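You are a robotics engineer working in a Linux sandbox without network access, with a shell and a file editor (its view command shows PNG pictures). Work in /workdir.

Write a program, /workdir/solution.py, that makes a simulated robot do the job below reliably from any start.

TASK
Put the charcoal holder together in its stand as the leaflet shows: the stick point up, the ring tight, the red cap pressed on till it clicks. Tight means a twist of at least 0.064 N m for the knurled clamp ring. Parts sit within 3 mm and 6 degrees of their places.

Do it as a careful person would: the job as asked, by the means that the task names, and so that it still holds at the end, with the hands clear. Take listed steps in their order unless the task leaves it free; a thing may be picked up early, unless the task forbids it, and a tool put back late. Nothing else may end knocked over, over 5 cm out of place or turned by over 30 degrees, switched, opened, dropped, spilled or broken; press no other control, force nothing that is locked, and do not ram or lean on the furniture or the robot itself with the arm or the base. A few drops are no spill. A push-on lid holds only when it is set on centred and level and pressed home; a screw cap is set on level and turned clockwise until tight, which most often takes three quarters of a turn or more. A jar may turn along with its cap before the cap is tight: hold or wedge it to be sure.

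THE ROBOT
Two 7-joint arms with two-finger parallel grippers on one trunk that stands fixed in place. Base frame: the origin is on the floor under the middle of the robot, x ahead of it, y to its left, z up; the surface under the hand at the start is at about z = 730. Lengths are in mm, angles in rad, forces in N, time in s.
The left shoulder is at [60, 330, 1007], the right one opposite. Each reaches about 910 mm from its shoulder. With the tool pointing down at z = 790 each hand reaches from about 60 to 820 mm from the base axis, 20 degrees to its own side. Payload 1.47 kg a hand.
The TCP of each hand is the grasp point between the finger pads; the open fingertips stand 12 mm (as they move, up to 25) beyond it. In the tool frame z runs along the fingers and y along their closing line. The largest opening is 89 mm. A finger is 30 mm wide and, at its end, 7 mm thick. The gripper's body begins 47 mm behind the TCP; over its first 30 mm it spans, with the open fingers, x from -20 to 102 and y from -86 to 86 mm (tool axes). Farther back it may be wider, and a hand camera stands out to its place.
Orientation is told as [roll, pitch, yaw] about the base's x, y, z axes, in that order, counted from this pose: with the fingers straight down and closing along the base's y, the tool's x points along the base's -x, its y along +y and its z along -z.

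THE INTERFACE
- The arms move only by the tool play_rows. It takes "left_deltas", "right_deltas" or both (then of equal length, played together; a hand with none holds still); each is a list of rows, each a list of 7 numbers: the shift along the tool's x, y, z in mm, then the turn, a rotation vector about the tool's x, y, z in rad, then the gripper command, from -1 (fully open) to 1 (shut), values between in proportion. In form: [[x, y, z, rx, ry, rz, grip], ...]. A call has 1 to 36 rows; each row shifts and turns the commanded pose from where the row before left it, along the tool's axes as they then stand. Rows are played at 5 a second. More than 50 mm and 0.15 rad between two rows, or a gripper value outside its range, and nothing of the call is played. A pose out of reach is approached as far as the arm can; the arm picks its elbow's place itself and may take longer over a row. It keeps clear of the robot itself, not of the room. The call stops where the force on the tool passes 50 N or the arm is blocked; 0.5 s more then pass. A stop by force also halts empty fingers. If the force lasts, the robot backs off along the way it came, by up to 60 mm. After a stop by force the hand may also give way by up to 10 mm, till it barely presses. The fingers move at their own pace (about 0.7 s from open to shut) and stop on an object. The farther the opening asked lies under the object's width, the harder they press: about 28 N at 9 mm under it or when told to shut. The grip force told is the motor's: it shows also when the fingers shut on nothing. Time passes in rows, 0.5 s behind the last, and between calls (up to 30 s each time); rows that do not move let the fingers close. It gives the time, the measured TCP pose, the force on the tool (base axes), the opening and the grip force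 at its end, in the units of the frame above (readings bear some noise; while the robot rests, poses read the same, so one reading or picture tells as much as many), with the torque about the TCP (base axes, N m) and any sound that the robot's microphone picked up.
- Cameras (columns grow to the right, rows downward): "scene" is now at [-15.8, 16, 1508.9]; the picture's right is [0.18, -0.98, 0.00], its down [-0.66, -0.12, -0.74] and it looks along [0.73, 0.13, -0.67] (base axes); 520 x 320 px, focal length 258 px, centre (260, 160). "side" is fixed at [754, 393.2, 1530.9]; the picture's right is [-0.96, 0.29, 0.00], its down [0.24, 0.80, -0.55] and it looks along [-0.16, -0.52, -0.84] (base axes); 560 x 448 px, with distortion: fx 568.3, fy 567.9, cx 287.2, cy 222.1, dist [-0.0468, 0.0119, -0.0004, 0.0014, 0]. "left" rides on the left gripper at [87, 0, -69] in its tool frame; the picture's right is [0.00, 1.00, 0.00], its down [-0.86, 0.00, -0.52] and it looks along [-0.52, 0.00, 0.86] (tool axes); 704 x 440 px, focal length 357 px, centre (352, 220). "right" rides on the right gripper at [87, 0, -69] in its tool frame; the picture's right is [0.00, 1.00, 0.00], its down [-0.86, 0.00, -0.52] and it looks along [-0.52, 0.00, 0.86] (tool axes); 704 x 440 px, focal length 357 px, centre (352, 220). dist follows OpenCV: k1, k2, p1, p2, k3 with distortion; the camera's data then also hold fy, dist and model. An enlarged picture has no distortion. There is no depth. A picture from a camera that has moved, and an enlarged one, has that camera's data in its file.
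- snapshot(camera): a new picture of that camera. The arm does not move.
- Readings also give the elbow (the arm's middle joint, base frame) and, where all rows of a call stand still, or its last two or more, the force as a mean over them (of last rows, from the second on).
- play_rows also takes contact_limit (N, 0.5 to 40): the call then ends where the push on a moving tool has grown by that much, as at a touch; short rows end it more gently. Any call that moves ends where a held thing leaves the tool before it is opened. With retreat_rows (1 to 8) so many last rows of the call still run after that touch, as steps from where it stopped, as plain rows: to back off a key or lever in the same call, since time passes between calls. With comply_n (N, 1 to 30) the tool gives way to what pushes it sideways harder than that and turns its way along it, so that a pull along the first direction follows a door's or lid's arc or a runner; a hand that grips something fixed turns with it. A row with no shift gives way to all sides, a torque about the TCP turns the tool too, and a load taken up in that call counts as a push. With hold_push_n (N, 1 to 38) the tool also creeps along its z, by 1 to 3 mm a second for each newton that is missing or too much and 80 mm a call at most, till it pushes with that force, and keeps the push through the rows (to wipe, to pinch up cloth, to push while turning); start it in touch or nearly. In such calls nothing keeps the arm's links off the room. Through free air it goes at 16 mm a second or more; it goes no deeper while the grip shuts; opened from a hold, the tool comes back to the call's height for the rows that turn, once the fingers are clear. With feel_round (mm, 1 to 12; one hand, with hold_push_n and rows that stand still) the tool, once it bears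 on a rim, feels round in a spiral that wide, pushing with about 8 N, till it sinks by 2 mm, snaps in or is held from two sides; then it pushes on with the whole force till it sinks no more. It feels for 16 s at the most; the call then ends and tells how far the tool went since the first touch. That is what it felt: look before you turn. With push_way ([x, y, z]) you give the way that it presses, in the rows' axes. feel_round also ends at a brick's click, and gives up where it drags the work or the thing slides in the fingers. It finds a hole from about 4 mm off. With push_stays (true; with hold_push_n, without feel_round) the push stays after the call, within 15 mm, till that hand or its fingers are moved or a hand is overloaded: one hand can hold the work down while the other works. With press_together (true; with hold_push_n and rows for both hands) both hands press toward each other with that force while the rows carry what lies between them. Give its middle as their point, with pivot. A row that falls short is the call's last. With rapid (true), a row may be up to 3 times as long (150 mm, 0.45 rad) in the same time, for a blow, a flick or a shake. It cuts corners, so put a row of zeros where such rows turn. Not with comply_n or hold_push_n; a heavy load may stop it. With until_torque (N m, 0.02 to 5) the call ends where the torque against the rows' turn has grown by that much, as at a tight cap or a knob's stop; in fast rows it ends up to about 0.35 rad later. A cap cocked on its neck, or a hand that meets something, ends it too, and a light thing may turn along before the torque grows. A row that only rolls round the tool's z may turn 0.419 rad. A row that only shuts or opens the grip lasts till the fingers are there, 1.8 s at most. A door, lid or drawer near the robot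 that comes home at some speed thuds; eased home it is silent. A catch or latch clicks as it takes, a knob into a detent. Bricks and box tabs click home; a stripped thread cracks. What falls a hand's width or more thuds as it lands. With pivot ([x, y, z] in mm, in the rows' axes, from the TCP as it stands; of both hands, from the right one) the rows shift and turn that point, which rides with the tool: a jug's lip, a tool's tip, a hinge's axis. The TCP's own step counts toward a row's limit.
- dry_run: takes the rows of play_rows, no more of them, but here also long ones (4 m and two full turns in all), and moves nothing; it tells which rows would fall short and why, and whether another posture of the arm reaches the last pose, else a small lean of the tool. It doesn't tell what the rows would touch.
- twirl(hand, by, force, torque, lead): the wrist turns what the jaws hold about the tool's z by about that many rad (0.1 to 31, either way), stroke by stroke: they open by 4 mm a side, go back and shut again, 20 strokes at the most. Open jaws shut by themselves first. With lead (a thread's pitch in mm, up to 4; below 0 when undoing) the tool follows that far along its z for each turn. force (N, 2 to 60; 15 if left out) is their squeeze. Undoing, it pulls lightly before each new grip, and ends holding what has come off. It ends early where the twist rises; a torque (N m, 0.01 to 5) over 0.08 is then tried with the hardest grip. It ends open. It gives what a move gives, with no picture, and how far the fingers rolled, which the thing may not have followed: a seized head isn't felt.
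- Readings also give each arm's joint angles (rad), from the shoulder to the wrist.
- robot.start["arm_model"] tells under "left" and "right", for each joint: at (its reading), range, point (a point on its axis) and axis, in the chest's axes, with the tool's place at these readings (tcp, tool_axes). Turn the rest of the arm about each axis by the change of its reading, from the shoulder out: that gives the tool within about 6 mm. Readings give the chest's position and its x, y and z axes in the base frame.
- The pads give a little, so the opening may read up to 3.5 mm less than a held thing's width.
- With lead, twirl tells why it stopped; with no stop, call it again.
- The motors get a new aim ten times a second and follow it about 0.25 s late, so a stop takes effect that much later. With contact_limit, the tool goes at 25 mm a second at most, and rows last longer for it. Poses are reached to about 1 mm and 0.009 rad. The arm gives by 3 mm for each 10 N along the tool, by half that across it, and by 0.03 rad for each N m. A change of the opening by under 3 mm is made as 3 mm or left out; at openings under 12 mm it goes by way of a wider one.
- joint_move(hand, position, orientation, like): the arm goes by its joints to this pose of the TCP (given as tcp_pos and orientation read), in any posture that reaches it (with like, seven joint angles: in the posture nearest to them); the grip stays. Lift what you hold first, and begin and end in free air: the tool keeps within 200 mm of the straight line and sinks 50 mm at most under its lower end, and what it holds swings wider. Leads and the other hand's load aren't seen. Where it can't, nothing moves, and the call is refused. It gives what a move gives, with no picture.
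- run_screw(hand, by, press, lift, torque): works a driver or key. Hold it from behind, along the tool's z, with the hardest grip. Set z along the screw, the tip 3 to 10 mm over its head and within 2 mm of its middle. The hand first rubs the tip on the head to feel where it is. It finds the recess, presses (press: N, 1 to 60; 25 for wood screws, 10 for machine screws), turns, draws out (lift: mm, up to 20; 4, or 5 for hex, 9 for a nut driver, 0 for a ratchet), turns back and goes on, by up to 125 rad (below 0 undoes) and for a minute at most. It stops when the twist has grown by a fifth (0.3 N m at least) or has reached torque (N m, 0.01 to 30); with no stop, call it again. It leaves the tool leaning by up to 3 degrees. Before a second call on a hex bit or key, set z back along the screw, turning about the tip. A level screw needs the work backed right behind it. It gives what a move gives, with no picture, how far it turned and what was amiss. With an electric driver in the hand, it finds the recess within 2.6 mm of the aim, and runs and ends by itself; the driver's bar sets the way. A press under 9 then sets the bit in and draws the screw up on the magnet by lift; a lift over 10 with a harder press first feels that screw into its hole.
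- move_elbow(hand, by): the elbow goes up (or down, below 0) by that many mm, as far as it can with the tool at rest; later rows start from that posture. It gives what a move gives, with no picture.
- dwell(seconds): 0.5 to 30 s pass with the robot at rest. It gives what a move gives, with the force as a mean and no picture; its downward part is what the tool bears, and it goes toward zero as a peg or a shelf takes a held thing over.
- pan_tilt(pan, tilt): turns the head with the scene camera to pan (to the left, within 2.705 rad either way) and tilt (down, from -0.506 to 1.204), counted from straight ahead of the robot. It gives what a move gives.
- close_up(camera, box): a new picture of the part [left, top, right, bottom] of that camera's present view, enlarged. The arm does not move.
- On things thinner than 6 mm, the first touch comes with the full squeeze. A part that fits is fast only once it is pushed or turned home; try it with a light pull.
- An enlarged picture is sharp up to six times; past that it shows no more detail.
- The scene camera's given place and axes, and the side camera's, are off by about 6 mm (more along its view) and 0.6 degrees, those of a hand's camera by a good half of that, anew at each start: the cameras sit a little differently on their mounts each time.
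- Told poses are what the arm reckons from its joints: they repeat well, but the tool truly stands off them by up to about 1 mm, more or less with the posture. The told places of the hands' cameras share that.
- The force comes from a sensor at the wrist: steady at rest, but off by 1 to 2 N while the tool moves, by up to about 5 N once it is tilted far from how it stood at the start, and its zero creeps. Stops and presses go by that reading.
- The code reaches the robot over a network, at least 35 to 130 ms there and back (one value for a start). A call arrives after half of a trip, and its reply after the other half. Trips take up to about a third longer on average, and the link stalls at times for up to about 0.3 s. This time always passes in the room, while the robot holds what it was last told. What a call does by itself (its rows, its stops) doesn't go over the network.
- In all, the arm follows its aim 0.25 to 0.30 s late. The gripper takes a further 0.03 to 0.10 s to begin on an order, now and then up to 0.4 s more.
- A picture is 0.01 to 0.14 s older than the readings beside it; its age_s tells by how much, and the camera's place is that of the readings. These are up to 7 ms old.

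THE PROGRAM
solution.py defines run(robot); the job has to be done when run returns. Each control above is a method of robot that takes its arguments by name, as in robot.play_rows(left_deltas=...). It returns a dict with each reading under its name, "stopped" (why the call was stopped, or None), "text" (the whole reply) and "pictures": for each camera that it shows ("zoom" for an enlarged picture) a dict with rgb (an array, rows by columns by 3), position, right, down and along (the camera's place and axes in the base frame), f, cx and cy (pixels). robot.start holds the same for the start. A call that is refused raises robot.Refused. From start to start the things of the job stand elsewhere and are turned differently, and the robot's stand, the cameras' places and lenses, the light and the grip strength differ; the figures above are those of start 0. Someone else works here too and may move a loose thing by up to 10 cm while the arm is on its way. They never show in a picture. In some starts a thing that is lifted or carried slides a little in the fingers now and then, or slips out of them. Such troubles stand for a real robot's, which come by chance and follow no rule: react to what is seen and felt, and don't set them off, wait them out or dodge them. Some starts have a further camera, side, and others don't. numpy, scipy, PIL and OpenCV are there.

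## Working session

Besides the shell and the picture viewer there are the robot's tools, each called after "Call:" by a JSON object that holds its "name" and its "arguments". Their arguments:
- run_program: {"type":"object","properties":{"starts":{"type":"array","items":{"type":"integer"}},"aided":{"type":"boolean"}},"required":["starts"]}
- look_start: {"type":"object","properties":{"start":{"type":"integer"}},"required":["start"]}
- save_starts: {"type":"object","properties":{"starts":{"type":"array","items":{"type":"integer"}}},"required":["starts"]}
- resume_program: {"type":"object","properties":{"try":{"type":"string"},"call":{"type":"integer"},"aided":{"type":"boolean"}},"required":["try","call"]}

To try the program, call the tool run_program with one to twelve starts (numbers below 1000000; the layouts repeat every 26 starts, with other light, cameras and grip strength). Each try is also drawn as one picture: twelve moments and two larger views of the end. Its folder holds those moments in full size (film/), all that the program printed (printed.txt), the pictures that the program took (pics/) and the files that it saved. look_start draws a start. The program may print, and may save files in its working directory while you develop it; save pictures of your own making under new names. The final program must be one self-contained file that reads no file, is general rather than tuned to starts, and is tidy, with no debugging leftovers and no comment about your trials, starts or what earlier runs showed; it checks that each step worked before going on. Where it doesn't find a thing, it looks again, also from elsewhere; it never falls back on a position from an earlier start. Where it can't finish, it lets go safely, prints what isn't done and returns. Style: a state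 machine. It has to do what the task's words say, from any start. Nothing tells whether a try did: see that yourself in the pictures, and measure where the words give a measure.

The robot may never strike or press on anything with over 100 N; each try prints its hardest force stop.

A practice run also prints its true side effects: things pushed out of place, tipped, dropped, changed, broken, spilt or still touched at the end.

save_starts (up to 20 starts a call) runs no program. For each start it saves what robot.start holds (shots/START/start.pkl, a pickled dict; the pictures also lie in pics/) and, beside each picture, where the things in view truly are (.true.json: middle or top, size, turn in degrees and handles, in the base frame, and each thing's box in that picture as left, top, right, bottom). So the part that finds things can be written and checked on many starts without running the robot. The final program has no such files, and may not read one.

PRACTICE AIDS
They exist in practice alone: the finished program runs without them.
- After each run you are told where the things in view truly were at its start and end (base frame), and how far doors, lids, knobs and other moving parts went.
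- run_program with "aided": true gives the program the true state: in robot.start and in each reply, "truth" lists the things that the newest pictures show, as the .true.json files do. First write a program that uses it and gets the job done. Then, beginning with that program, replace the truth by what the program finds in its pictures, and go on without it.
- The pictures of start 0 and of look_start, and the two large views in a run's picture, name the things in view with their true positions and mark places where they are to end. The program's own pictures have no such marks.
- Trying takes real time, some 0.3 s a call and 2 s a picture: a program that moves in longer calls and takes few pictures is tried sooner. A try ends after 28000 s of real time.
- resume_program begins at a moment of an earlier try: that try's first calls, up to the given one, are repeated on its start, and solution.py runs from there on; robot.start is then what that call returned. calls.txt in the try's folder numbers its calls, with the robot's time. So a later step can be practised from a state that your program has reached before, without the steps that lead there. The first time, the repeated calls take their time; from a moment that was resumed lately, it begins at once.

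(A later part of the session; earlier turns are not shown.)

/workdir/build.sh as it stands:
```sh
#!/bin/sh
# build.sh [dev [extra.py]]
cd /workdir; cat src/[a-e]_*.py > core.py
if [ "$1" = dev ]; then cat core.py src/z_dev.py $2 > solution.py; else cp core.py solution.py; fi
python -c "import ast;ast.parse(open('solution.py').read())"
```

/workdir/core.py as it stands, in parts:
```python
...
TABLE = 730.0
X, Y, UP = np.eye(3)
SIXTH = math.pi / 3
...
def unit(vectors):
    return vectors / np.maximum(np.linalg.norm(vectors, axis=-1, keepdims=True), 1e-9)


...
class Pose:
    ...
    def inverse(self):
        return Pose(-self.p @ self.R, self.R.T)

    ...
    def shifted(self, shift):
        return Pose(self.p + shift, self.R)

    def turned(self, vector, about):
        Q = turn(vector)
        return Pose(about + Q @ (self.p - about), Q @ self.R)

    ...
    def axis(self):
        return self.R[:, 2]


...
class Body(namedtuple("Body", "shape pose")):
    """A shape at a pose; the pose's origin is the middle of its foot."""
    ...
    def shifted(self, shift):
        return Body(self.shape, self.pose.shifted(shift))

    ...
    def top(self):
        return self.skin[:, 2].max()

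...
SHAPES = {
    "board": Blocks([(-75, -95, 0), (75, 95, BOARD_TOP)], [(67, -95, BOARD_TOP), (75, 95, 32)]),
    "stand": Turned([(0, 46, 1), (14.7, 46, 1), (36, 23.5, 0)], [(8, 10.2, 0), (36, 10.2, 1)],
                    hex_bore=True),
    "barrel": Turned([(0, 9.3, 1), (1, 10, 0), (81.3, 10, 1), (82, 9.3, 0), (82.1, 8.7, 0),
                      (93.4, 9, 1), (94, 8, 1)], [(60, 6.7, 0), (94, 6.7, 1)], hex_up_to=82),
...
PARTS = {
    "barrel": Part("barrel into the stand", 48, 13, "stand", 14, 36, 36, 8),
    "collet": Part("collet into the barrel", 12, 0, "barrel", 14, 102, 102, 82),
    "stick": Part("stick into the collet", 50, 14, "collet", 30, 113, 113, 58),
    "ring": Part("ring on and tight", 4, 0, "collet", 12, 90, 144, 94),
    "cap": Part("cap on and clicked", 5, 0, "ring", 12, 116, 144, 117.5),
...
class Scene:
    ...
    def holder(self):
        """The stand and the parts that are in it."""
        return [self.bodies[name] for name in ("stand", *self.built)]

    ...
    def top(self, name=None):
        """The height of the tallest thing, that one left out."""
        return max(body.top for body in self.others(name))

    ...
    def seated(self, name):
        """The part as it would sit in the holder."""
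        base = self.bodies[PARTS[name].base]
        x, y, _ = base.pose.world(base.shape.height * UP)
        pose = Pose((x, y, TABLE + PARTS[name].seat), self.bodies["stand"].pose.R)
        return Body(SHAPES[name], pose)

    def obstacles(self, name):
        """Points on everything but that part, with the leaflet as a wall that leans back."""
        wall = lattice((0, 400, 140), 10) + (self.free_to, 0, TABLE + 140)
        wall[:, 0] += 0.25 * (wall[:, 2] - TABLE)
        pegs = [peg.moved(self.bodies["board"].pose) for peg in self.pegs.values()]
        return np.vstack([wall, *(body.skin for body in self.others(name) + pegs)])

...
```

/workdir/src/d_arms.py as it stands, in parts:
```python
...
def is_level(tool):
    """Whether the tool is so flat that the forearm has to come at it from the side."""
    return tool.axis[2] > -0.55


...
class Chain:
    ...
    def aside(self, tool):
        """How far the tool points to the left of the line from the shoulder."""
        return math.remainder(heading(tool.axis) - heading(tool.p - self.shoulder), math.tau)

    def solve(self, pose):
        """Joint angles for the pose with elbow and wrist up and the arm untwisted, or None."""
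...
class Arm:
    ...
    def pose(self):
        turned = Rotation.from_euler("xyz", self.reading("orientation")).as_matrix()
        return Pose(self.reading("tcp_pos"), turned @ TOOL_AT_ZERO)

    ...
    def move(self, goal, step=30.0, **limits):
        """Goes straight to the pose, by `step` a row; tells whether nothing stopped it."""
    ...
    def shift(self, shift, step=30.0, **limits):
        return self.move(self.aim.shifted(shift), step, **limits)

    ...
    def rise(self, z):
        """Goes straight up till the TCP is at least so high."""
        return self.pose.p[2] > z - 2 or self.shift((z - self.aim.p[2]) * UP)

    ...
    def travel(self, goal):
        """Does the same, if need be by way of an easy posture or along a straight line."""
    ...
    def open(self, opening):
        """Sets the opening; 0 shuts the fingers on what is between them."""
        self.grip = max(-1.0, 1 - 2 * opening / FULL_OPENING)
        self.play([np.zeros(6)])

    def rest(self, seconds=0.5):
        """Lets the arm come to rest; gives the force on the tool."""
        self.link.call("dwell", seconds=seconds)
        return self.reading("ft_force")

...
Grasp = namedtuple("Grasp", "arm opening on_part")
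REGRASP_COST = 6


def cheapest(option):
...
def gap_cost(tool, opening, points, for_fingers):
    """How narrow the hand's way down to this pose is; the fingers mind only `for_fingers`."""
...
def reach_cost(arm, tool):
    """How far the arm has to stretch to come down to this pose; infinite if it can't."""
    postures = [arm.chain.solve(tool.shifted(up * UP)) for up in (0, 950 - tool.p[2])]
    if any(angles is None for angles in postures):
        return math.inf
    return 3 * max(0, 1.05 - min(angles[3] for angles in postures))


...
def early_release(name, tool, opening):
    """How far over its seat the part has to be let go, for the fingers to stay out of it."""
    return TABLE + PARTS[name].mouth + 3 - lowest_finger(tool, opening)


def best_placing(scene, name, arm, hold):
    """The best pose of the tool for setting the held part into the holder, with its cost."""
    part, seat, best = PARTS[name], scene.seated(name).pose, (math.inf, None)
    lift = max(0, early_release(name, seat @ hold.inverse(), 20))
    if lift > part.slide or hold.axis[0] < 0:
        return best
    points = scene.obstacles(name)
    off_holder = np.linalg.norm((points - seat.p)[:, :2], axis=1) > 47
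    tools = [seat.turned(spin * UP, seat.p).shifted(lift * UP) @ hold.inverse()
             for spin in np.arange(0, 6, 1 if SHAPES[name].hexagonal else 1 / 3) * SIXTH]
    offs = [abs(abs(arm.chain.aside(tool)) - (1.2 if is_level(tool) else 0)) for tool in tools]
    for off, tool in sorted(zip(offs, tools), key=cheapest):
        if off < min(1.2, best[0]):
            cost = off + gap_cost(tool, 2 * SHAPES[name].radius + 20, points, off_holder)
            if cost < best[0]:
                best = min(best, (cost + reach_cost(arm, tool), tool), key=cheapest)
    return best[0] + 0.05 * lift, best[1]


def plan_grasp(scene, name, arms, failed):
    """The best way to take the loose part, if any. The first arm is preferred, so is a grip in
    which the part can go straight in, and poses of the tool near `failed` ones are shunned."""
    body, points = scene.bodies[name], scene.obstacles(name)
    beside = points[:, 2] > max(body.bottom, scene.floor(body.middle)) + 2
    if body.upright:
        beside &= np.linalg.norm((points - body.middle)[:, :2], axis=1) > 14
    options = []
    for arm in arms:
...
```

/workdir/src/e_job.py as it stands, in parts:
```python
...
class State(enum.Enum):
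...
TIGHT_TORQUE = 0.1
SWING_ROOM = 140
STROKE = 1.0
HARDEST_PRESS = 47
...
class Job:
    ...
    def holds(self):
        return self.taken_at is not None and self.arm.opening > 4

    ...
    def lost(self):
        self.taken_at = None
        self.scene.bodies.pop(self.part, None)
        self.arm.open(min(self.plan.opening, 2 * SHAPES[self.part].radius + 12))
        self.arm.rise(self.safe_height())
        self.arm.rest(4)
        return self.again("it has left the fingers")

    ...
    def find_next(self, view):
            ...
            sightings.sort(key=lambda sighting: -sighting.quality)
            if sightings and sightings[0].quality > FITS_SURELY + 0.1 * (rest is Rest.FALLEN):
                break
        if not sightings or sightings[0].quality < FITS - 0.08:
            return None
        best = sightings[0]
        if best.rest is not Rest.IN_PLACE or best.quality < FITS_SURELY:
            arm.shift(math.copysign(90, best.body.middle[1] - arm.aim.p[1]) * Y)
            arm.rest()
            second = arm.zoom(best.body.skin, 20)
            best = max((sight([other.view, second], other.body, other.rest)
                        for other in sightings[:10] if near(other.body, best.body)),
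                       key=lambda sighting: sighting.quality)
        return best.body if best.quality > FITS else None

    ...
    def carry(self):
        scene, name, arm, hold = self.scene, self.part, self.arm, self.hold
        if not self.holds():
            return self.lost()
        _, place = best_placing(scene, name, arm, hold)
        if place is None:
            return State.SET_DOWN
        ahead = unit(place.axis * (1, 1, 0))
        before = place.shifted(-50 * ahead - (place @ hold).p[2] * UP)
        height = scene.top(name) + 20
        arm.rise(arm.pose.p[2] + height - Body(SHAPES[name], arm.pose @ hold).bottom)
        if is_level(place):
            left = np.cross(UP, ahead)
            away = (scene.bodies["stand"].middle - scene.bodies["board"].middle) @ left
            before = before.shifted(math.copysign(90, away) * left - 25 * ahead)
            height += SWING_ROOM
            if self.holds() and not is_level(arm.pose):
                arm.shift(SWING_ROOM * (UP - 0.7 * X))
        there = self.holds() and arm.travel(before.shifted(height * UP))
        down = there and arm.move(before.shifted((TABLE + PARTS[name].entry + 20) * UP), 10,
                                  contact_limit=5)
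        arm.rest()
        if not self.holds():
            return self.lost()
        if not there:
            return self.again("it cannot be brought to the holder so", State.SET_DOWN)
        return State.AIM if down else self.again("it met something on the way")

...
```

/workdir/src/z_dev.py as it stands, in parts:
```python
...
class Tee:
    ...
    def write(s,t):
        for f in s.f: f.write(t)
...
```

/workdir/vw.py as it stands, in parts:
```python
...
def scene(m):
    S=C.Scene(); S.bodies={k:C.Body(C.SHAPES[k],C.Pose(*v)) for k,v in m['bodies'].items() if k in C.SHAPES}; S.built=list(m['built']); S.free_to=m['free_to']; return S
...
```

Call:
{"name": "run_program", "arguments": {"starts": [27,28,29,31], "aided": true}}

```text
start 27: the program ran to its end; ended at 1096 s after 539 calls; force stops 0; side effects: none; picture: runs/028_start27/film.png
truly, at the start (base frame, mm): iron holder stand middle [657.0, 104.0, 748.0], turned -88.0 degrees; walnut holder barrel middle [683.0, -132.0, 782.0], turned -88.0 degrees; brass collet middle [614.0, -40.0, 763.0], turned -88.0 degrees; thick charcoal stick middle [680.0, -67.0, 777.0], turned -88.0 degrees; knurled clamp ring middle [617.0, -110.0, 764.0], turned -88.0 degrees; red point cap middle [678.0, -7.0, 767.0], turned -88.0 degrees; holder parts board middle [655.0, -73.0, 746.0], turned -88.0 degrees; leaflet middle [914.0, 34.0, 863.0], turned -91.0 degrees
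truly, at the end (base frame, mm): iron holder stand middle [657.0, 104.0, 748.0], turned -88.0 degrees; walnut holder barrel middle [657.0, 104.0, 785.0], turned 92.0 degrees; brass collet middle [657.0, 104.0, 827.0], turned -64.0 degrees; thick charcoal stick middle [657.0, 104.0, 831.0], turned -106.0 degrees; knurled clamp ring middle [454.0, 0.0, 744.0], turned -180.0 degrees; red point cap middle [678.0, -7.0, 767.0], turned -88.0 degrees
barrel: it has left the fingers
barrel: no hand can get at it as it seems to lie
collet: it has left the fingers
stick: it has left the fingers
ring: it has left the fingers
ring: it cannot be brought to the holder so
ring: it is not where it was
ring: not in sight
ring: not in sight
ring: it cannot be brought to the holder so
ring: it cannot be brought to the holder so
ring: it cannot be brought to the holder so
ring: it cannot be brought to the holder so
ring: it is not where it was
ring: not in sight
ring: not in sight
ring: it cannot be brought to the holder so
ring: it cannot be brought to the holder so
ring: it is not where it was
ring: no hand can get at it as it seems to lie
Not done: ring on and tight; cap on and clicked ('survey' keeps failing for the ring).
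real 1128 calls 538 sim 1096.0

start 28: the program ran to its end; ended at 1180 s after 705 calls; force stops 0; side effects: none; picture: runs/028_start28/film.png
truly, at the start (base frame, mm): iron holder stand middle [651.0, 110.0, 748.0], turned -88.0 degrees; walnut holder barrel middle [680.0, -140.0, 782.0], turned -90.0 degrees; brass collet middle [615.0, -45.0, 763.0], turned -90.0 degrees; thick charcoal stick middle [680.0, -75.0, 777.0], turned -90.0 degrees; knurled clamp ring middle [615.0, -115.0, 764.0], turned -90.0 degrees; red point cap middle [680.0, -15.0, 767.0], turned -90.0 degrees; holder parts board middle [655.0, -80.0, 746.0], turned -90.0 degrees
truly, at the end (base frame, mm): iron holder stand middle [651.0, 110.0, 748.0], turned -88.0 degrees; walnut holder barrel middle [651.0, 110.0, 785.0], turned -148.0 degrees; brass collet middle [651.0, 110.0, 827.0], turned -109.0 degrees; thick charcoal stick middle [459.0, 1.0, 734.0], turned 0.0 degrees; knurled clamp ring middle [615.0, -115.0, 764.0], turned -90.0 degrees; red point cap middle [679.0, -15.0, 767.0], turned -89.0 degrees; holder parts board middle [655.0, -80.0, 746.0], turned -90.0 degrees
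barrel: it has left the fingers
barrel: no hand can get at it as it seems to lie
barrel: it does not go in
collet: it has left the fingers
collet: it has left the fingers
stick: it has left the fingers
stick: it cannot be brought to the holder so
stick: it cannot be brought to the holder so
stick: it cannot be brought to the holder so
stick: it cannot be brought to the holder so
stick: it has left the fingers
stick: it cannot be brought to the holder so
stick: it cannot be brought to the holder so
stick: it cannot be brought to the holder so
stick: it cannot be brought to the holder so
stick: it cannot be brought to the holder so
stick: it cannot be brought to the holder so
stick: it cannot be brought to the holder so
stick: it cannot be brought to the holder so
stick: it cannot be brought to the holder so
Not done: stick into the collet; ring on and tight; cap on and clicked ('approach' keeps failing for the stick).
real 1030 calls 704 sim 1179.9

start 29: the program ran to its end; ended at 852 s after 529 calls; force stops 0; side effects: none; picture: runs/028_start29/film.png
truly, at the start (base frame, mm): iron holder stand middle [695.0, 114.0, 748.0], turned -62.0 degrees; walnut holder barrel middle [735.0, -141.0, 782.0], turned -88.0 degrees; brass collet middle [667.0, -48.0, 763.0], turned -88.0 degrees; thick charcoal stick middle [733.0, -76.0, 777.0], turned -88.0 degrees; knurled clamp ring middle [670.0, -118.0, 764.0], turned -88.0 degrees; red point cap middle [732.0, -16.0, 767.0], turned -88.0 degrees
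truly, at the end (base frame, mm): iron holder stand middle [695.0, 114.0, 748.0], turned -62.0 degrees; walnut holder barrel middle [696.0, 114.0, 785.0], turned -122.0 degrees; brass collet middle [512.0, 0.0, 737.0], turned -11.0 degrees; thick charcoal stick middle [733.0, -76.0, 777.0], turned -88.0 degrees; knurled clamp ring middle [670.0, -118.0, 764.0], turned -88.0 degrees; red point cap middle [732.0, -16.0, 767.0], turned -88.0 degrees
barrel: it has left the fingers
barrel: no hand can get at it as it seems to lie
collet: it has left the fingers
collet: it cannot be brought to the holder so
collet: it cannot be brought to the holder so
collet: it cannot be brought to the holder so
collet: it cannot be brought to the holder so
collet: it cannot be brought to the holder so
collet: it cannot be brought to the holder so
collet: it cannot be brought to the holder so
collet: it cannot be brought to the holder so
collet: it cannot be brought to the holder so
collet: it cannot be brought to the holder so
collet: it cannot be brought to the holder so
collet: it cannot be brought to the holder so
collet: it cannot be brought to the holder so
collet: it cannot be brought to the holder so
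Not done: collet into the barrel; stick into the collet; ring on and tight; cap on and clicked ('approach' keeps failing for the collet).
real 771 calls 529 sim 851.9

start 31: the program ran to its end; ended at 928 s after 586 calls; force stops 0; side effects: none; picture: runs/028_start31/film.png
truly, at the start (base frame, mm): iron holder stand middle [633.0, 162.0, 748.0], turned -81.0 degrees; walnut holder barrel middle [680.0, -90.0, 782.0], turned -90.0 degrees; brass collet middle [615.0, 5.0, 763.0], turned -90.0 degrees; thick charcoal stick middle [680.0, -25.0, 777.0], turned -90.0 degrees; knurled clamp ring middle [615.0, -65.0, 764.0], turned -90.0 degrees; red point cap middle [680.0, 35.0, 767.0], turned -90.0 degrees; holder parts board middle [655.0, -30.0, 746.0], turned -90.0 degrees
truly, at the end (base frame, mm): iron holder stand middle [633.0, 162.0, 748.0], turned -81.0 degrees; walnut holder barrel middle [633.0, 162.0, 785.0], turned -20.0 degrees; brass collet middle [633.0, 161.0, 827.0], turned 99.0 degrees; thick charcoal stick middle [460.0, 1.0, 734.0], turned 0.0 degrees; knurled clamp ring middle [615.0, -65.0, 764.0], turned -90.0 degrees; red point cap middle [679.0, 35.0, 767.0], turned -90.0 degrees; leaflet middle [889.0, 195.0, 863.0], turned -91.0 degrees
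barrel: it has left the fingers
collet: it has left the fingers
stick: it has left the fingers
stick: it cannot be brought to the holder so
stick: it cannot be brought to the holder so
stick: it cannot be brought to the holder so
stick: it cannot be brought to the holder so
stick: it cannot be brought to the holder so
stick: it cannot be brought to the holder so
stick: it cannot be brought to the holder so
stick: it cannot be brought to the holder so
stick: it cannot be brought to the holder so
stick: it cannot be brought to the holder so
stick: it cannot be brought to the holder so
stick: it cannot be brought to the holder so
stick: it cannot be brought to the holder so
Not done: stick into the collet; ring on and tight; cap on and clicked ('approach' keeps failing for the stick).
real 801 calls 585 sim 927.8
```

```bash
cd /workdir; for s in 27 28 29 31; do echo "#### $s"; n=$(grep -n "cannot be brought" runs/028_start$s/log.txt | head -1 | cut -d: -f1); sed -n "$((n-14)),$((n))p" runs/028_start$s/log.txt | cut -c1-250; grep -c REFUSED runs/028_start$s/log.txt; done
```

```text
#### 27
259 dwell seconds=0.5
260 close_up camera=right box=[257, 182, 455, 306]
   FIT ring q=0.61 moved=[-0.2 -0.2  0. ] mid=[ 654.6 -116.2  760.5] tilt=89.9 err=[-0.4 -1.2 -1.5] true_tilt=90
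261 play_rows right_deltas=1 contact_limit=6 -> [654.7, -109.9, 810.2] F[0.4, 0.1, 0.3] T[0.0, 0.06, -0.01] w38.7/0.1 q[ 0.4  0.8 -0.1  1.3 -0.1  1.1 -1. ] t400.8
   PLAN right 38.6 tilt 1.37 along 18
== grasp ring right 366
262 play_rows right_deltas=8 contact_limit=4 -> [654.4, -110.1, 779.2] F[0.3, 0.1, 0.4] T[0.0, 0.03, 0.0] w38.7/0.0 q[ 0.4  0.9 -0.1  1.3 -0.2  1.1 -1. ] t403.0
263 play_rows right_deltas=9 contact_limit=2 -> [654.6, -110.0, 774.4] F[0.5, 0.0, 0.9] T[-0.01, 0.05, -0.02] w38.7/0.1 q[ 0.4  0.9 -0.1  1.3 -0.2  1.1 -1. ] t405.7 STOP stopped in row 9 (right hand): the force on the tool changed by as much as was a
264 play_rows right_deltas=1 -> [654.5, -109.5, 775.3] F[0.2, 0.6, 2.4] T[0.04, 0.06, 0.0] w26.4/27.9 q[ 0.4  0.9 -0.1  1.3 -0.2  1.1 -1. ] t406.9
265 play_rows right_deltas=4 -> [654.3, -110.4, 794.6] F[0.4, 0.1, 0.0] T[0.0, 0.05, -0.02] w26.4/27.7 q[ 0.4  0.8 -0.   1.3 -0.2  1.1 -1. ] t408.5
== carry ring right 373
266 play_rows right_deltas=5 -> [654.4, -110.1, 923.0] F[0.4, 0.2, 0.2] T[-0.02, 0.06, -0.02] w26.4/28.4 q[ 0.4  0.7 -0.   1.1 -0.2  1.4 -1. ] t410.2
267 play_rows right_deltas=6 -> [556.8, -110.9, 1063.0] F[0.2, 0.2, 0.0] T[0.0, 0.03, -0.01] w26.4/27.8 q[ 0.5  0.3 -0.   1.3 -0.2  1.6 -1. ] t412.1
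268 dwell seconds=0.5
ring: it cannot be brought to the holder so
1
#### 28
297 dwell seconds=0.5
298 close_up camera=right box=[194, 184, 510, 382]
   FIT stick q=0.74 moved=[ 0.2 -0.4 -1.9] mid=[ 669.4 -103.4  753.6] tilt=89.8 err=[-1.6 -2.4  1.6] true_tilt=90
299 play_rows right_deltas=1 contact_limit=6 -> [662.3, -115.5, 791.7] F[-0.5, -0.2, -0.2] T[0.02, -0.08, 0.0] w28.0/0.0 q[ 0.4  0.8 -0.1  1.4  0.   0.9  2.4] t503.9
   PLAN right 28.0 tilt 1.57 along 57
== grasp stick right 460
300 play_rows right_deltas=4 contact_limit=4 -> [662.9, -115.2, 779.9] F[-0.5, -0.3, -0.2] T[0.04, -0.08, 0.0] w28.0/0.1 q[ 0.4  0.8 -0.1  1.4  0.   0.9  2.4] t505.3
301 play_rows right_deltas=9 contact_limit=2 -> [662.6, -115.3, 773.6] F[-0.5, -0.2, -0.4] T[0.04, -0.07, 0.0] w28.0/0.1 q[ 0.4  0.8 -0.1  1.4  0.   0.9  2.4] t507.7
302 play_rows right_deltas=1 -> [662.6, -115.0, 773.4] F[-0.6, -0.2, 0.0] T[0.03, -0.05, 0.0] w7.6/23.5 q[ 0.4  0.8 -0.1  1.4  0.   0.9  2.4] t508.8
303 play_rows right_deltas=5 -> [662.4, -115.1, 793.0] F[-0.5, -0.4, -0.5] T[0.05, -0.07, -0.01] w7.6/24.0 q[ 0.4  0.8 -0.1  1.4  0.   0.9  2.4] t510.4
== carry stick right 465
304 play_rows right_deltas=4 -> [661.8, -115.5, 888.1] F[-0.6, -0.2, -0.6] T[0.03, -0.11, 0.0] w7.6/23.4 q[ 0.4  0.7 -0.1  1.3  0.   1.1  2.4] t511.9
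305 play_rows right_deltas=6 -> [564.1, -115.1, 1028.0] F[-0.4, -0.2, -0.5] T[0.03, -0.07, 0.0] w7.6/23.7 q[ 0.5  0.2 -0.1  1.6  0.   1.3  2.5] t513.8
306 dwell seconds=0.5
stick: it cannot be brought to the holder so
1
#### 29
123 dwell seconds=0.5
124 close_up camera=right box=[269, 242, 428, 341]
   FIT collet q=0.67 moved=[-0.2  0.4  0.9] mid=[646.  -42.8 755. ] tilt=85.6 err=[ 0.   0.2 -1. ] true_tilt=85
125 play_rows right_deltas=1 contact_limit=6 -> [636.6, -66.3, 799.1] F[-0.3, -0.6, 0.4] T[0.08, -0.02, -0.01] w35.5/0.1 q[0.4 0.7 0.  1.6 0.1 0.8 2.3] t180.8
   PLAN right 36.0 tilt 1.37 along 38
== grasp collet right 166
126 play_rows right_deltas=5 contact_limit=4 -> [636.8, -66.0, 779.7] F[-0.2, 0.0, 0.6] T[0.0, -0.02, 0.0] w35.5/0.0 q[0.4 0.7 0.  1.6 0.1 0.8 2.2] t182.4
127 play_rows right_deltas=9 contact_limit=2 -> [637.0, -66.3, 774.1] F[-0.4, -0.2, 0.7] T[0.03, -0.06, 0.0] w35.5/0.2 q[0.4 0.7 0.  1.6 0.1 0.7 2.2] t185.2 STOP stopped in row 9 (right hand): the force on the tool changed by as much as was asked; th
128 play_rows right_deltas=1 -> [637.1, -66.3, 774.6] F[-0.1, -0.3, 1.9] T[-0.03, -0.09, 0.0] w15.7/28.4 q[0.4 0.7 0.  1.6 0.1 0.7 2.2] t186.3
129 play_rows right_deltas=4 -> [637.4, -66.6, 794.4] F[-0.2, -0.2, 0.1] T[0.01, -0.01, 0.0] w15.7/27.5 q[0.4 0.7 0.  1.6 0.1 0.8 2.2] t187.8
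== carry collet right 173
130 play_rows right_deltas=3 -> [637.0, -66.6, 879.7] F[-0.1, -0.3, 0.4] T[0.03, -0.01, 0.0] w15.7/28.2 q[ 0.4  0.6 -0.   1.5  0.1  1.   2.3] t189.1
131 play_rows right_deltas=6 -> [537.6, -66.4, 1018.9] F[-0.4, -0.2, -0.2] T[0.01, -0.05, -0.01] w15.7/28.2 q[0.5 0.2 0.  1.7 0.1 1.2 2.4] t191.1
132 dwell seconds=0.5
collet: it cannot be brought to the holder so
0
#### 31
205 dwell seconds=0.5
206 close_up camera=right box=[201, 230, 507, 422]
   FIT stick q=0.85 moved=[-0.1 -0.1 -0.2] mid=[461.5  -0.3 733.8] tilt=90.0 err=[ 0.5 -1.3 -0.2] true_tilt=90
207 play_rows right_deltas=1 contact_limit=6 -> [462.2, -29.6, 772.2] F[-0.5, -0.1, 0.2] T[0.02, -0.08, 0.01] w28.5/0.1 q[ 0.7  0.4 -0.   2.1  0.   0.6  2.2] t313.1
   PLAN right 28.0 tilt 1.57 along 72
== grasp stick right 274
208 play_rows right_deltas=4 contact_limit=4 -> [462.4, -29.5, 759.8] F[-0.6, -0.1, 0.0] T[0.02, -0.09, 0.01] w28.5/0.1 q[ 0.7  0.4 -0.   2.1  0.   0.6  2.2] t314.5
209 play_rows right_deltas=9 contact_limit=2 -> [462.3, -29.8, 755.1] F[-0.5, -0.2, 0.5] T[0.01, -0.06, 0.01] w28.5/0.1 q[ 0.7  0.5 -0.   2.1  0.   0.6  2.2] t316.8 STOP stopped in row 9 (right hand): the force on the tool changed by as much as was a
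210 play_rows right_deltas=1 -> [462.2, -29.8, 755.2] F[-0.6, 0.2, 0.6] T[0.0, -0.06, 0.02] w7.4/20.3 q[ 0.7  0.5 -0.   2.1  0.   0.6  2.2] t318.0
211 play_rows right_deltas=4 -> [461.8, -30.2, 774.8] F[-0.4, 0.2, -0.3] T[-0.04, -0.07, 0.01] w7.4/20.0 q[ 0.7  0.4 -0.   2.1  0.   0.6  2.2] t319.4
== carry stick right 278
212 play_rows right_deltas=4 -> [461.8, -30.4, 889.9] F[-0.6, 0.1, 0.2] T[-0.01, -0.09, 0.01] w7.4/19.9 q[ 0.7  0.2 -0.   2.   0.   0.9  2.2] t320.8
213 play_rows right_deltas=6 -> [363.3, -31.3, 1030.0] F[-0.7, 0.1, 0.3] T[-0.01, -0.11, 0.0] w7.4/19.7 q[ 0.7 -0.2  0.1  2.   0.   1.3  2.3] t322.6
214 dwell seconds=0.5
stick: it cannot be brought to the holder so
1
```

```bash
cd /workdir && python - <<'E'
def sub(p,old,new):
    s=open(p).read(); assert s.count(old)==1,(p,old,s.count(old)); open(p,'w').write(s.replace(old,new))
P='src/d_arms.py'
s=open(P).read()
old=s[s.index('def best_placing('):s.index('def plan_grasp(')]
new='''def way_in(scene, name, arm, place, hold, points):
    """Two poses of the tool before `place`, or None: one high enough to swing the arm to, and
    one under it from which the camera sees both the held part and the holder."""
    ahead, foot = unit(place.axis * (1, 1, 0)), (place @ hold).p
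    low, high, offsets = TABLE + PARTS[name].entry + 20, scene.top(name) + 20, [-50 * ahead]
    if is_level(place):
        high += SWING_ROOM
        offsets = [side * np.cross(UP, ahead) - 75 * ahead for side in (90, -90)]
    for offset in sorted(offsets, key=lambda offset: offset @ (foot - arm.chain.shoulder)):
        poses = [place.shifted(offset + (z - foot[2]) * UP) for z in (high, low)]
        tall = points[:, 2] > low - 8
        if (np.linalg.norm((points[tall] - foot - offset)[:, :2], axis=1).min() > 25
                and gap_cost(poses[1], 40, points, tall) < math.inf
                and all(arm.chain.solve(pose) is not None for pose in poses)):
            return poses
    return None


def best_placing(scene, name, arm, hold):
    """The cost of the best way to set the held part into the holder, and that way."""
    part, seat, best = PARTS[name], scene.seated(name).pose, (math.inf, None)
    lift = max(0, early_release(name, seat @ hold.inverse(), 20))
    if lift > part.slide or hold.axis[0] < 0:
        return best
    points = scene.obstacles(name)
    off_holder = np.linalg.norm((points - seat.p)[:, :2], axis=1) > 47
    tools = [seat.turned(spin * UP, seat.p).shifted(lift * UP) @ hold.inverse()
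             for spin in np.arange(0, 6, 1 if SHAPES[name].hexagonal else 1 / 3) * SIXTH]
    offs = [abs(abs(arm.chain.aside(tool)) - (1.2 if is_level(tool) else 0)) for tool in tools]
    for off, tool in sorted(zip(offs, tools), key=cheapest):
        if off >= min(1.2, best[0]):
            break
        cost = off + gap_cost(tool, 2 * SHAPES[name].radius + 20, points, off_holder)
        if cost < best[0]:
            cost += reach_cost(arm, tool)
        way = cost < best[0] and way_in(scene, name, arm, tool, hold, points)
        if way:
            best = cost, way
    return best[0] + 0.05 * lift, best[1]


'''
s=s.replace(old,new).replace('REGRASP_COST = 6\n','REGRASP_COST = 6\nSWING_ROOM = 140\n'); open(P,'w').write(s)
J='src/e_job.py'
sub(J,'SWING_ROOM = 140\n','')
s=open(J).read()
old=s[s.index('        _, place = best_placing('):s.index('        arm.rest()\n        if not self.holds():\n            return self.lost()\n        if not there')]
new='''        _, way = best_placing(scene, name, arm, hold)
        if way is None:
            return State.SET_DOWN
        high, low = way
        clear = scene.top(name) + 20
        arm.rise(arm.pose.p[2] + clear - Body(SHAPES[name], arm.pose @ hold).bottom)
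        if self.holds() and is_level(high) and not is_level(arm.pose):
            arm.shift(SWING_ROOM * (UP - 0.7 * X))
        there = self.holds() and arm.travel(high)
        down = there and arm.move(low, 10, contact_limit=5)
'''
s=s.replace(old,new); open(J,'w').write(s)
E
./build.sh; cat t20.py; for s in 27 28 29; do n=$(grep -n "no hand can get" runs/028_start$s/log.txt | head -1 | cut -d: -f1); echo "### $s"; sed -n "$((n-32)),$((n+40))p" runs/028_start$s/log.txt | grep -E "FIT|==|PLAN|:" | cut -c1-170 | awk '!/FIT/ || /q=0.[6-9]/' | head -24; done
```

```text
from vw import *
import sys,time,t11
from multiprocessing import Pool
def state(i,name):
    S,arms=t11.setup(i)
    for n in C.PARTS:
        S.note_peg(n)
        if n==name: break
        S.bodies[n]=S.seated(n); S.built.append(n)
    return S,arms
def hit(S,name,b,P,tree):
    z=b.bottom; sk=b.skin
    return tree.query(sk,distance_upper_bound=1.6)[0].min()<1.6 or any(o.solid(sk).any() for o in S.others(name)) or b.solid(P).any()
def sample(seed,name):
    from scipy.spatial import cKDTree
    rnd=np.random.default_rng(seed); i=seed%13; S,arms=state(i,name); sh=C.SHAPES[name]; home=S.bodies[name].middle; B=S.bodies['board']
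    while True:
        if rnd.random()<0.5: p=home+rnd.normal(0,35,3)
        else: p=B.pose.world(np.array([rnd.normal(-10,60),rnd.normal(140,35),0]))
        fl=S.floor(p); ax=C.turn(rnd.uniform(0,7)*C.UP)@C.turn(sh.lying_tilt*C.Y)
        b=C.Body(sh,C.Pose(p-ax@sh.middle,ax)); b=b.shifted((fl+0.05-b.bottom)*C.UP)
        P=S.obstacles(name); P=P[P[:,2]>fl+2]; tree=cKDTree(P)
        if hit(S,name,b,P,tree): continue
        d=C.unit(np.cross(ax[:,2],C.UP))*rnd.choice((-1,1))
        for k in range(int(rnd.uniform(0,60))):
            c=b.shifted(d)
            if hit(S,name,c,P,tree) or S.floor(c.middle)!=fl: break
            b=c
        S.bodies[name]=b; return S,arms
def one(a):
    seed,name=a; S,arms=sample(seed,name); t=time.time(); g=C.plan_grasp(S,name,arms,[]); b=S.bodies[name]
    loc=S.bodies['board'].pose.local(b.middle).round(0); hd=round(math.degrees(C.heading(b.pose.axis)))
    if g is None: r='NONE'
    else:
        tool=b.pose@g.on_part; hold=C.pinched(tool,b); c,pl=C.best_placing(S,name,g.arm,hold)
        r=('direct' if c<6 else 'relay')+f" {g.arm.side[0]} play{g.opening-2*b.shape.radius:.0f} along{g.on_part.world(22*C.UP)[2]:.0f} lean{math.asin(g.on_part.axis[2]):.1f} toolz{tool.axis[2]:.2f} c{c:.1f}"
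    return name,seed,loc,hd,r,round(time.time()-t)
if __name__=='__main__':
    from collections import Counter
    A=[(s,n) for n in sys.argv[3:] for s in range(int(sys.argv[1]),int(sys.argv[2]))]; cnt=Counter()
    with Pool(2) as p:
        for r in p.imap(one,A):
            cnt[r[0],r[4].split()[0]]+=1
            if len(A)<=30 or r[4]=='NONE': print(*r,flush=True)
    print(sorted(cnt.items()))
### 27
barrel: it has left the fingers
== survey barrel left 34
   FIT barrel q=0.75 moved=[ 0.3 -0.6 -0.1] mid=[668.3 -93.8 757.8] tilt=90.0 err=[ 0.3  1.2 -0.2] true_tilt=90
   FIT barrel q=0.76 moved=[ 0.7 -1.1 -0.1] mid=[668.3 -93.9 758.1] tilt=90.0 err=[0.3 1.1 0.1] true_tilt=90
   FIT barrel q=0.77 moved=[-3.  -1.3  0. ] mid=[724.2 -49.1 740. ] tilt=90.0 err=[ 56.2  45.9 -18. ] true_tilt=90
   FIT barrel q=0.86 moved=[-0.1  2.7 -0.1] mid=[724.1 -46.4 739.9] tilt=90.0 err=[ 56.1  48.6 -18.1] true_tilt=90
== approach barrel left 49
barrel: no hand can get at it as it seems to lie
   PLAN left 40.0 tilt 0.55 along 58
== survey barrel left 49
   FIT barrel q=0.77 moved=[-0.  -0.4 -0.2] mid=[668.1 -94.7 757.7] tilt=89.8 err=[ 0.1  0.3 -0.3] true_tilt=90
   FIT barrel q=0.77 moved=[-0.  -0.3 -0.2] mid=[668.1 -94.7 757.6] tilt=89.8 err=[ 0.1  0.3 -0.4] true_tilt=90
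   FIT barrel q=0.67 moved=[-0.2  0.3  0.5] mid=[668.5 -95.1 758.2] tilt=90.1 err=[ 0.5 -0.1  0.2] true_tilt=90
   FIT barrel q=0.67 moved=[0.5 0.6 0.5] mid=[668.5 -95.  758.2] tilt=90.1 err=[ 0.5 -0.   0.2] true_tilt=90
   FIT barrel q=0.73 moved=[-0.1 -0.1 -0.3] mid=[668.  -94.8 757.4] tilt=89.7 err=[-0.   0.2 -0.6] true_tilt=90
   FIT barrel q=0.73 moved=[-0.1 -0.1 -0.3] mid=[668.  -94.8 757.4] tilt=89.7 err=[-0.   0.2 -0.6] true_tilt=90
   FIT barrel q=0.65 moved=[-0.2 -0.2 -0.5] mid=[668.3 -95.3 757.7] tilt=90.2 err=[ 0.3 -0.3 -0.3] true_tilt=90
   FIT barrel q=0.64 moved=[-0.2 -0.3 -0.5] mid=[668.3 -95.3 757.7] tilt=90.1 err=[ 0.3 -0.3 -0.3] true_tilt=90
== approach barrel left 67
   FIT barrel q=0.68 moved=[1.1 0.7 0.2] mid=[669.  -94.1 757.7] tilt=89.6 err=[ 1.   0.9 -0.3] true_tilt=90
### 28
   FIT barrel q=0.60 moved=[-0.3 -0.4  2.6] mid=[674.9  27.2 753.5] tilt=75.6 err=[ 0.9  0.2 -0.5] true_tilt=73
   FIT barrel q=0.63 moved=[-0.7  0.2  0.7] mid=[674.4  27.3 755. ] tilt=72.4 err=[0.4 0.3 1. ] true_tilt=73
   FIT barrel q=0.60 moved=[ 0.5  0.5 -2.6] mid=[674.7  27.5 755.3] tilt=90.6 err=[0.7 0.5 1.3] true_tilt=73
   FIT barrel q=0.66 moved=[ 0.2 -4.3  0. ] mid=[729.1 -56.1 741.7] tilt=92.4 err=[ 55.1 -83.1 -12.3] true_tilt=73
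   FIT barrel q=0.66 moved=[ 0.2 -4.3 -0. ] mid=[729.1 -56.1 741.6] tilt=92.2 err=[ 55.1 -83.1 -12.4] true_tilt=73
== approach barrel left 80
barrel: no hand can get at it as it seems to lie
   PLAN left 40.0 tilt 0.55 along 58
== survey barrel left 81
   FIT barrel q=0.75 moved=[-0.1 -0.2 -0.9] mid=[674.1  27.3 755.4] tilt=69.2 err=[0.1 0.3 1.4] true_tilt=73
   FIT barrel q=0.76 moved=[-0.1  0.3  0.6] mid=[674.6  26.9 755.6] tilt=74.9 err=[ 0.6 -0.1  1.6] true_tilt=73
   FIT barrel q=0.77 moved=[0.  0.1 1.1] mid=[674.6  26.8 755.4] tilt=75.3 err=[ 0.6 -0.2  1.4] true_tilt=73
   FIT barrel q=0.63 moved=[-0.3  0.3 -0.1] mid=[673.7  24.7 746.6] tilt=87.8 err=[-0.3 -2.3 -7.4] true_tilt=73
   FIT barrel q=0.61 moved=[0.6 0.2 2.3] mid=[674.4  25.2 750.4] tilt=85.9 err=[ 0.4 -1.8 -3.6] true_tilt=73
### 29
== survey barrel right 36
   FIT barrel q=0.91 moved=[-0.2  0.3  0. ] mid=[ 783.  -128.4  739.9] tilt=90.0 err=[ 108.  -159.4  -37.1] true_tilt=0
   FIT barrel q=0.61 moved=[-0.1 -4.6  0. ] mid=[ 784.3 -134.4  739.9] tilt=90.0 err=[ 109.3 -165.4  -37.1] true_tilt=0
   FIT barrel q=0.72 moved=[0.5 3.  0. ] mid=[ 783.8 -116.3  739.9] tilt=90.0 err=[ 108.8 -147.3  -37.1] true_tilt=0
   FIT barrel q=0.78 moved=[ 0.1  0.3 -0.1] mid=[675.8  30.7 776.9] tilt=0.1 err=[ 0.8 -0.3 -0.1] true_tilt=0
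   FIT barrel q=0.78 moved=[ 0.   0.2 -0.1] mid=[675.8  30.7 776.8] tilt=0.1 err=[ 0.8 -0.3 -0.2] true_tilt=0
   FIT barrel q=0.78 moved=[ 0.1  0.3 -0.1] mid=[675.8  30.7 776.9] tilt=0.1 err=[ 0.8 -0.3 -0.1] true_tilt=0
   FIT barrel q=0.78 moved=[ 0.1  0.3 -0.1] mid=[675.8  30.7 776.9] tilt=0.1 err=[ 0.8 -0.3 -0.1] true_tilt=0
   FIT barrel q=0.77 moved=[ 0.   0.3 -0.1] mid=[675.8  30.7 776.9] tilt=0.1 err=[ 0.8 -0.3 -0.1] true_tilt=0
   FIT barrel q=0.77 moved=[ 0.1  0.3 -0.1] mid=[675.8  30.7 776.9] tilt=0.1 err=[ 0.8 -0.3 -0.1] true_tilt=0
   FIT barrel q=0.77 moved=[-0.3  0.1 -0.1] mid=[675.8  30.7 776.9] tilt=0.1 err=[ 0.8 -0.3 -0.1] true_tilt=0
   FIT barrel q=0.74 moved=[ 0.4 -2.2  0. ] mid=[781.3 -36.6 739.9] tilt=90.0 err=[106.3 -67.6 -37.1] true_tilt=0
   FIT barrel q=0.95 moved=[-0.1  4.   0. ] mid=[780.1 -33.7 740. ] tilt=90.0 err=[105.1 -64.7 -37. ] true_tilt=0
   FIT barrel q=0.65 moved=[-0.9 -0.4  0. ] mid=[781.2 -31.2 739.8] tilt=90.0 err=[106.2 -62.2 -37.2] true_tilt=0
   FIT barrel q=0.93 moved=[ 0.1 -4.   0.2] mid=[780.2 -37.7 740.1] tilt=90.0 err=[105.2 -68.7 -36.9] true_tilt=0
   FIT barrel q=0.89 moved=[ 0.1 -4.6  0. ] mid=[781.5 -41.2 740. ] tilt=90.0 err=[106.5 -72.2 -37. ] true_tilt=0
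== approach barrel right 52
barrel: no hand can get at it as it seems to lie
   PLAN right 40.0 tilt 0.55 along 58
== survey barrel right 52
   FIT barrel q=0.78 moved=[ 0.2  0.3 -0. ] mid=[675.9  29.4 776.6] tilt=0.1 err=[ 0.9 -1.6 -0.4] true_tilt=0
   FIT barrel q=0.79 moved=[0.  0.4 0. ] mid=[675.9  29.3 776.6] tilt=0.1 err=[ 0.9 -1.7 -0.4] true_tilt=0
   FIT barrel q=0.78 moved=[ 0.2 -0.4 -0.1] mid=[675.9  29.4 776.7] tilt=0.1 err=[ 0.9 -1.6 -0.3] true_tilt=0
   FIT barrel q=0.65 moved=[0.1 0.1 0.9] mid=[675.8  29.6 777.4] tilt=0.3 err=[ 0.8 -1.4  0.4] true_tilt=0
```

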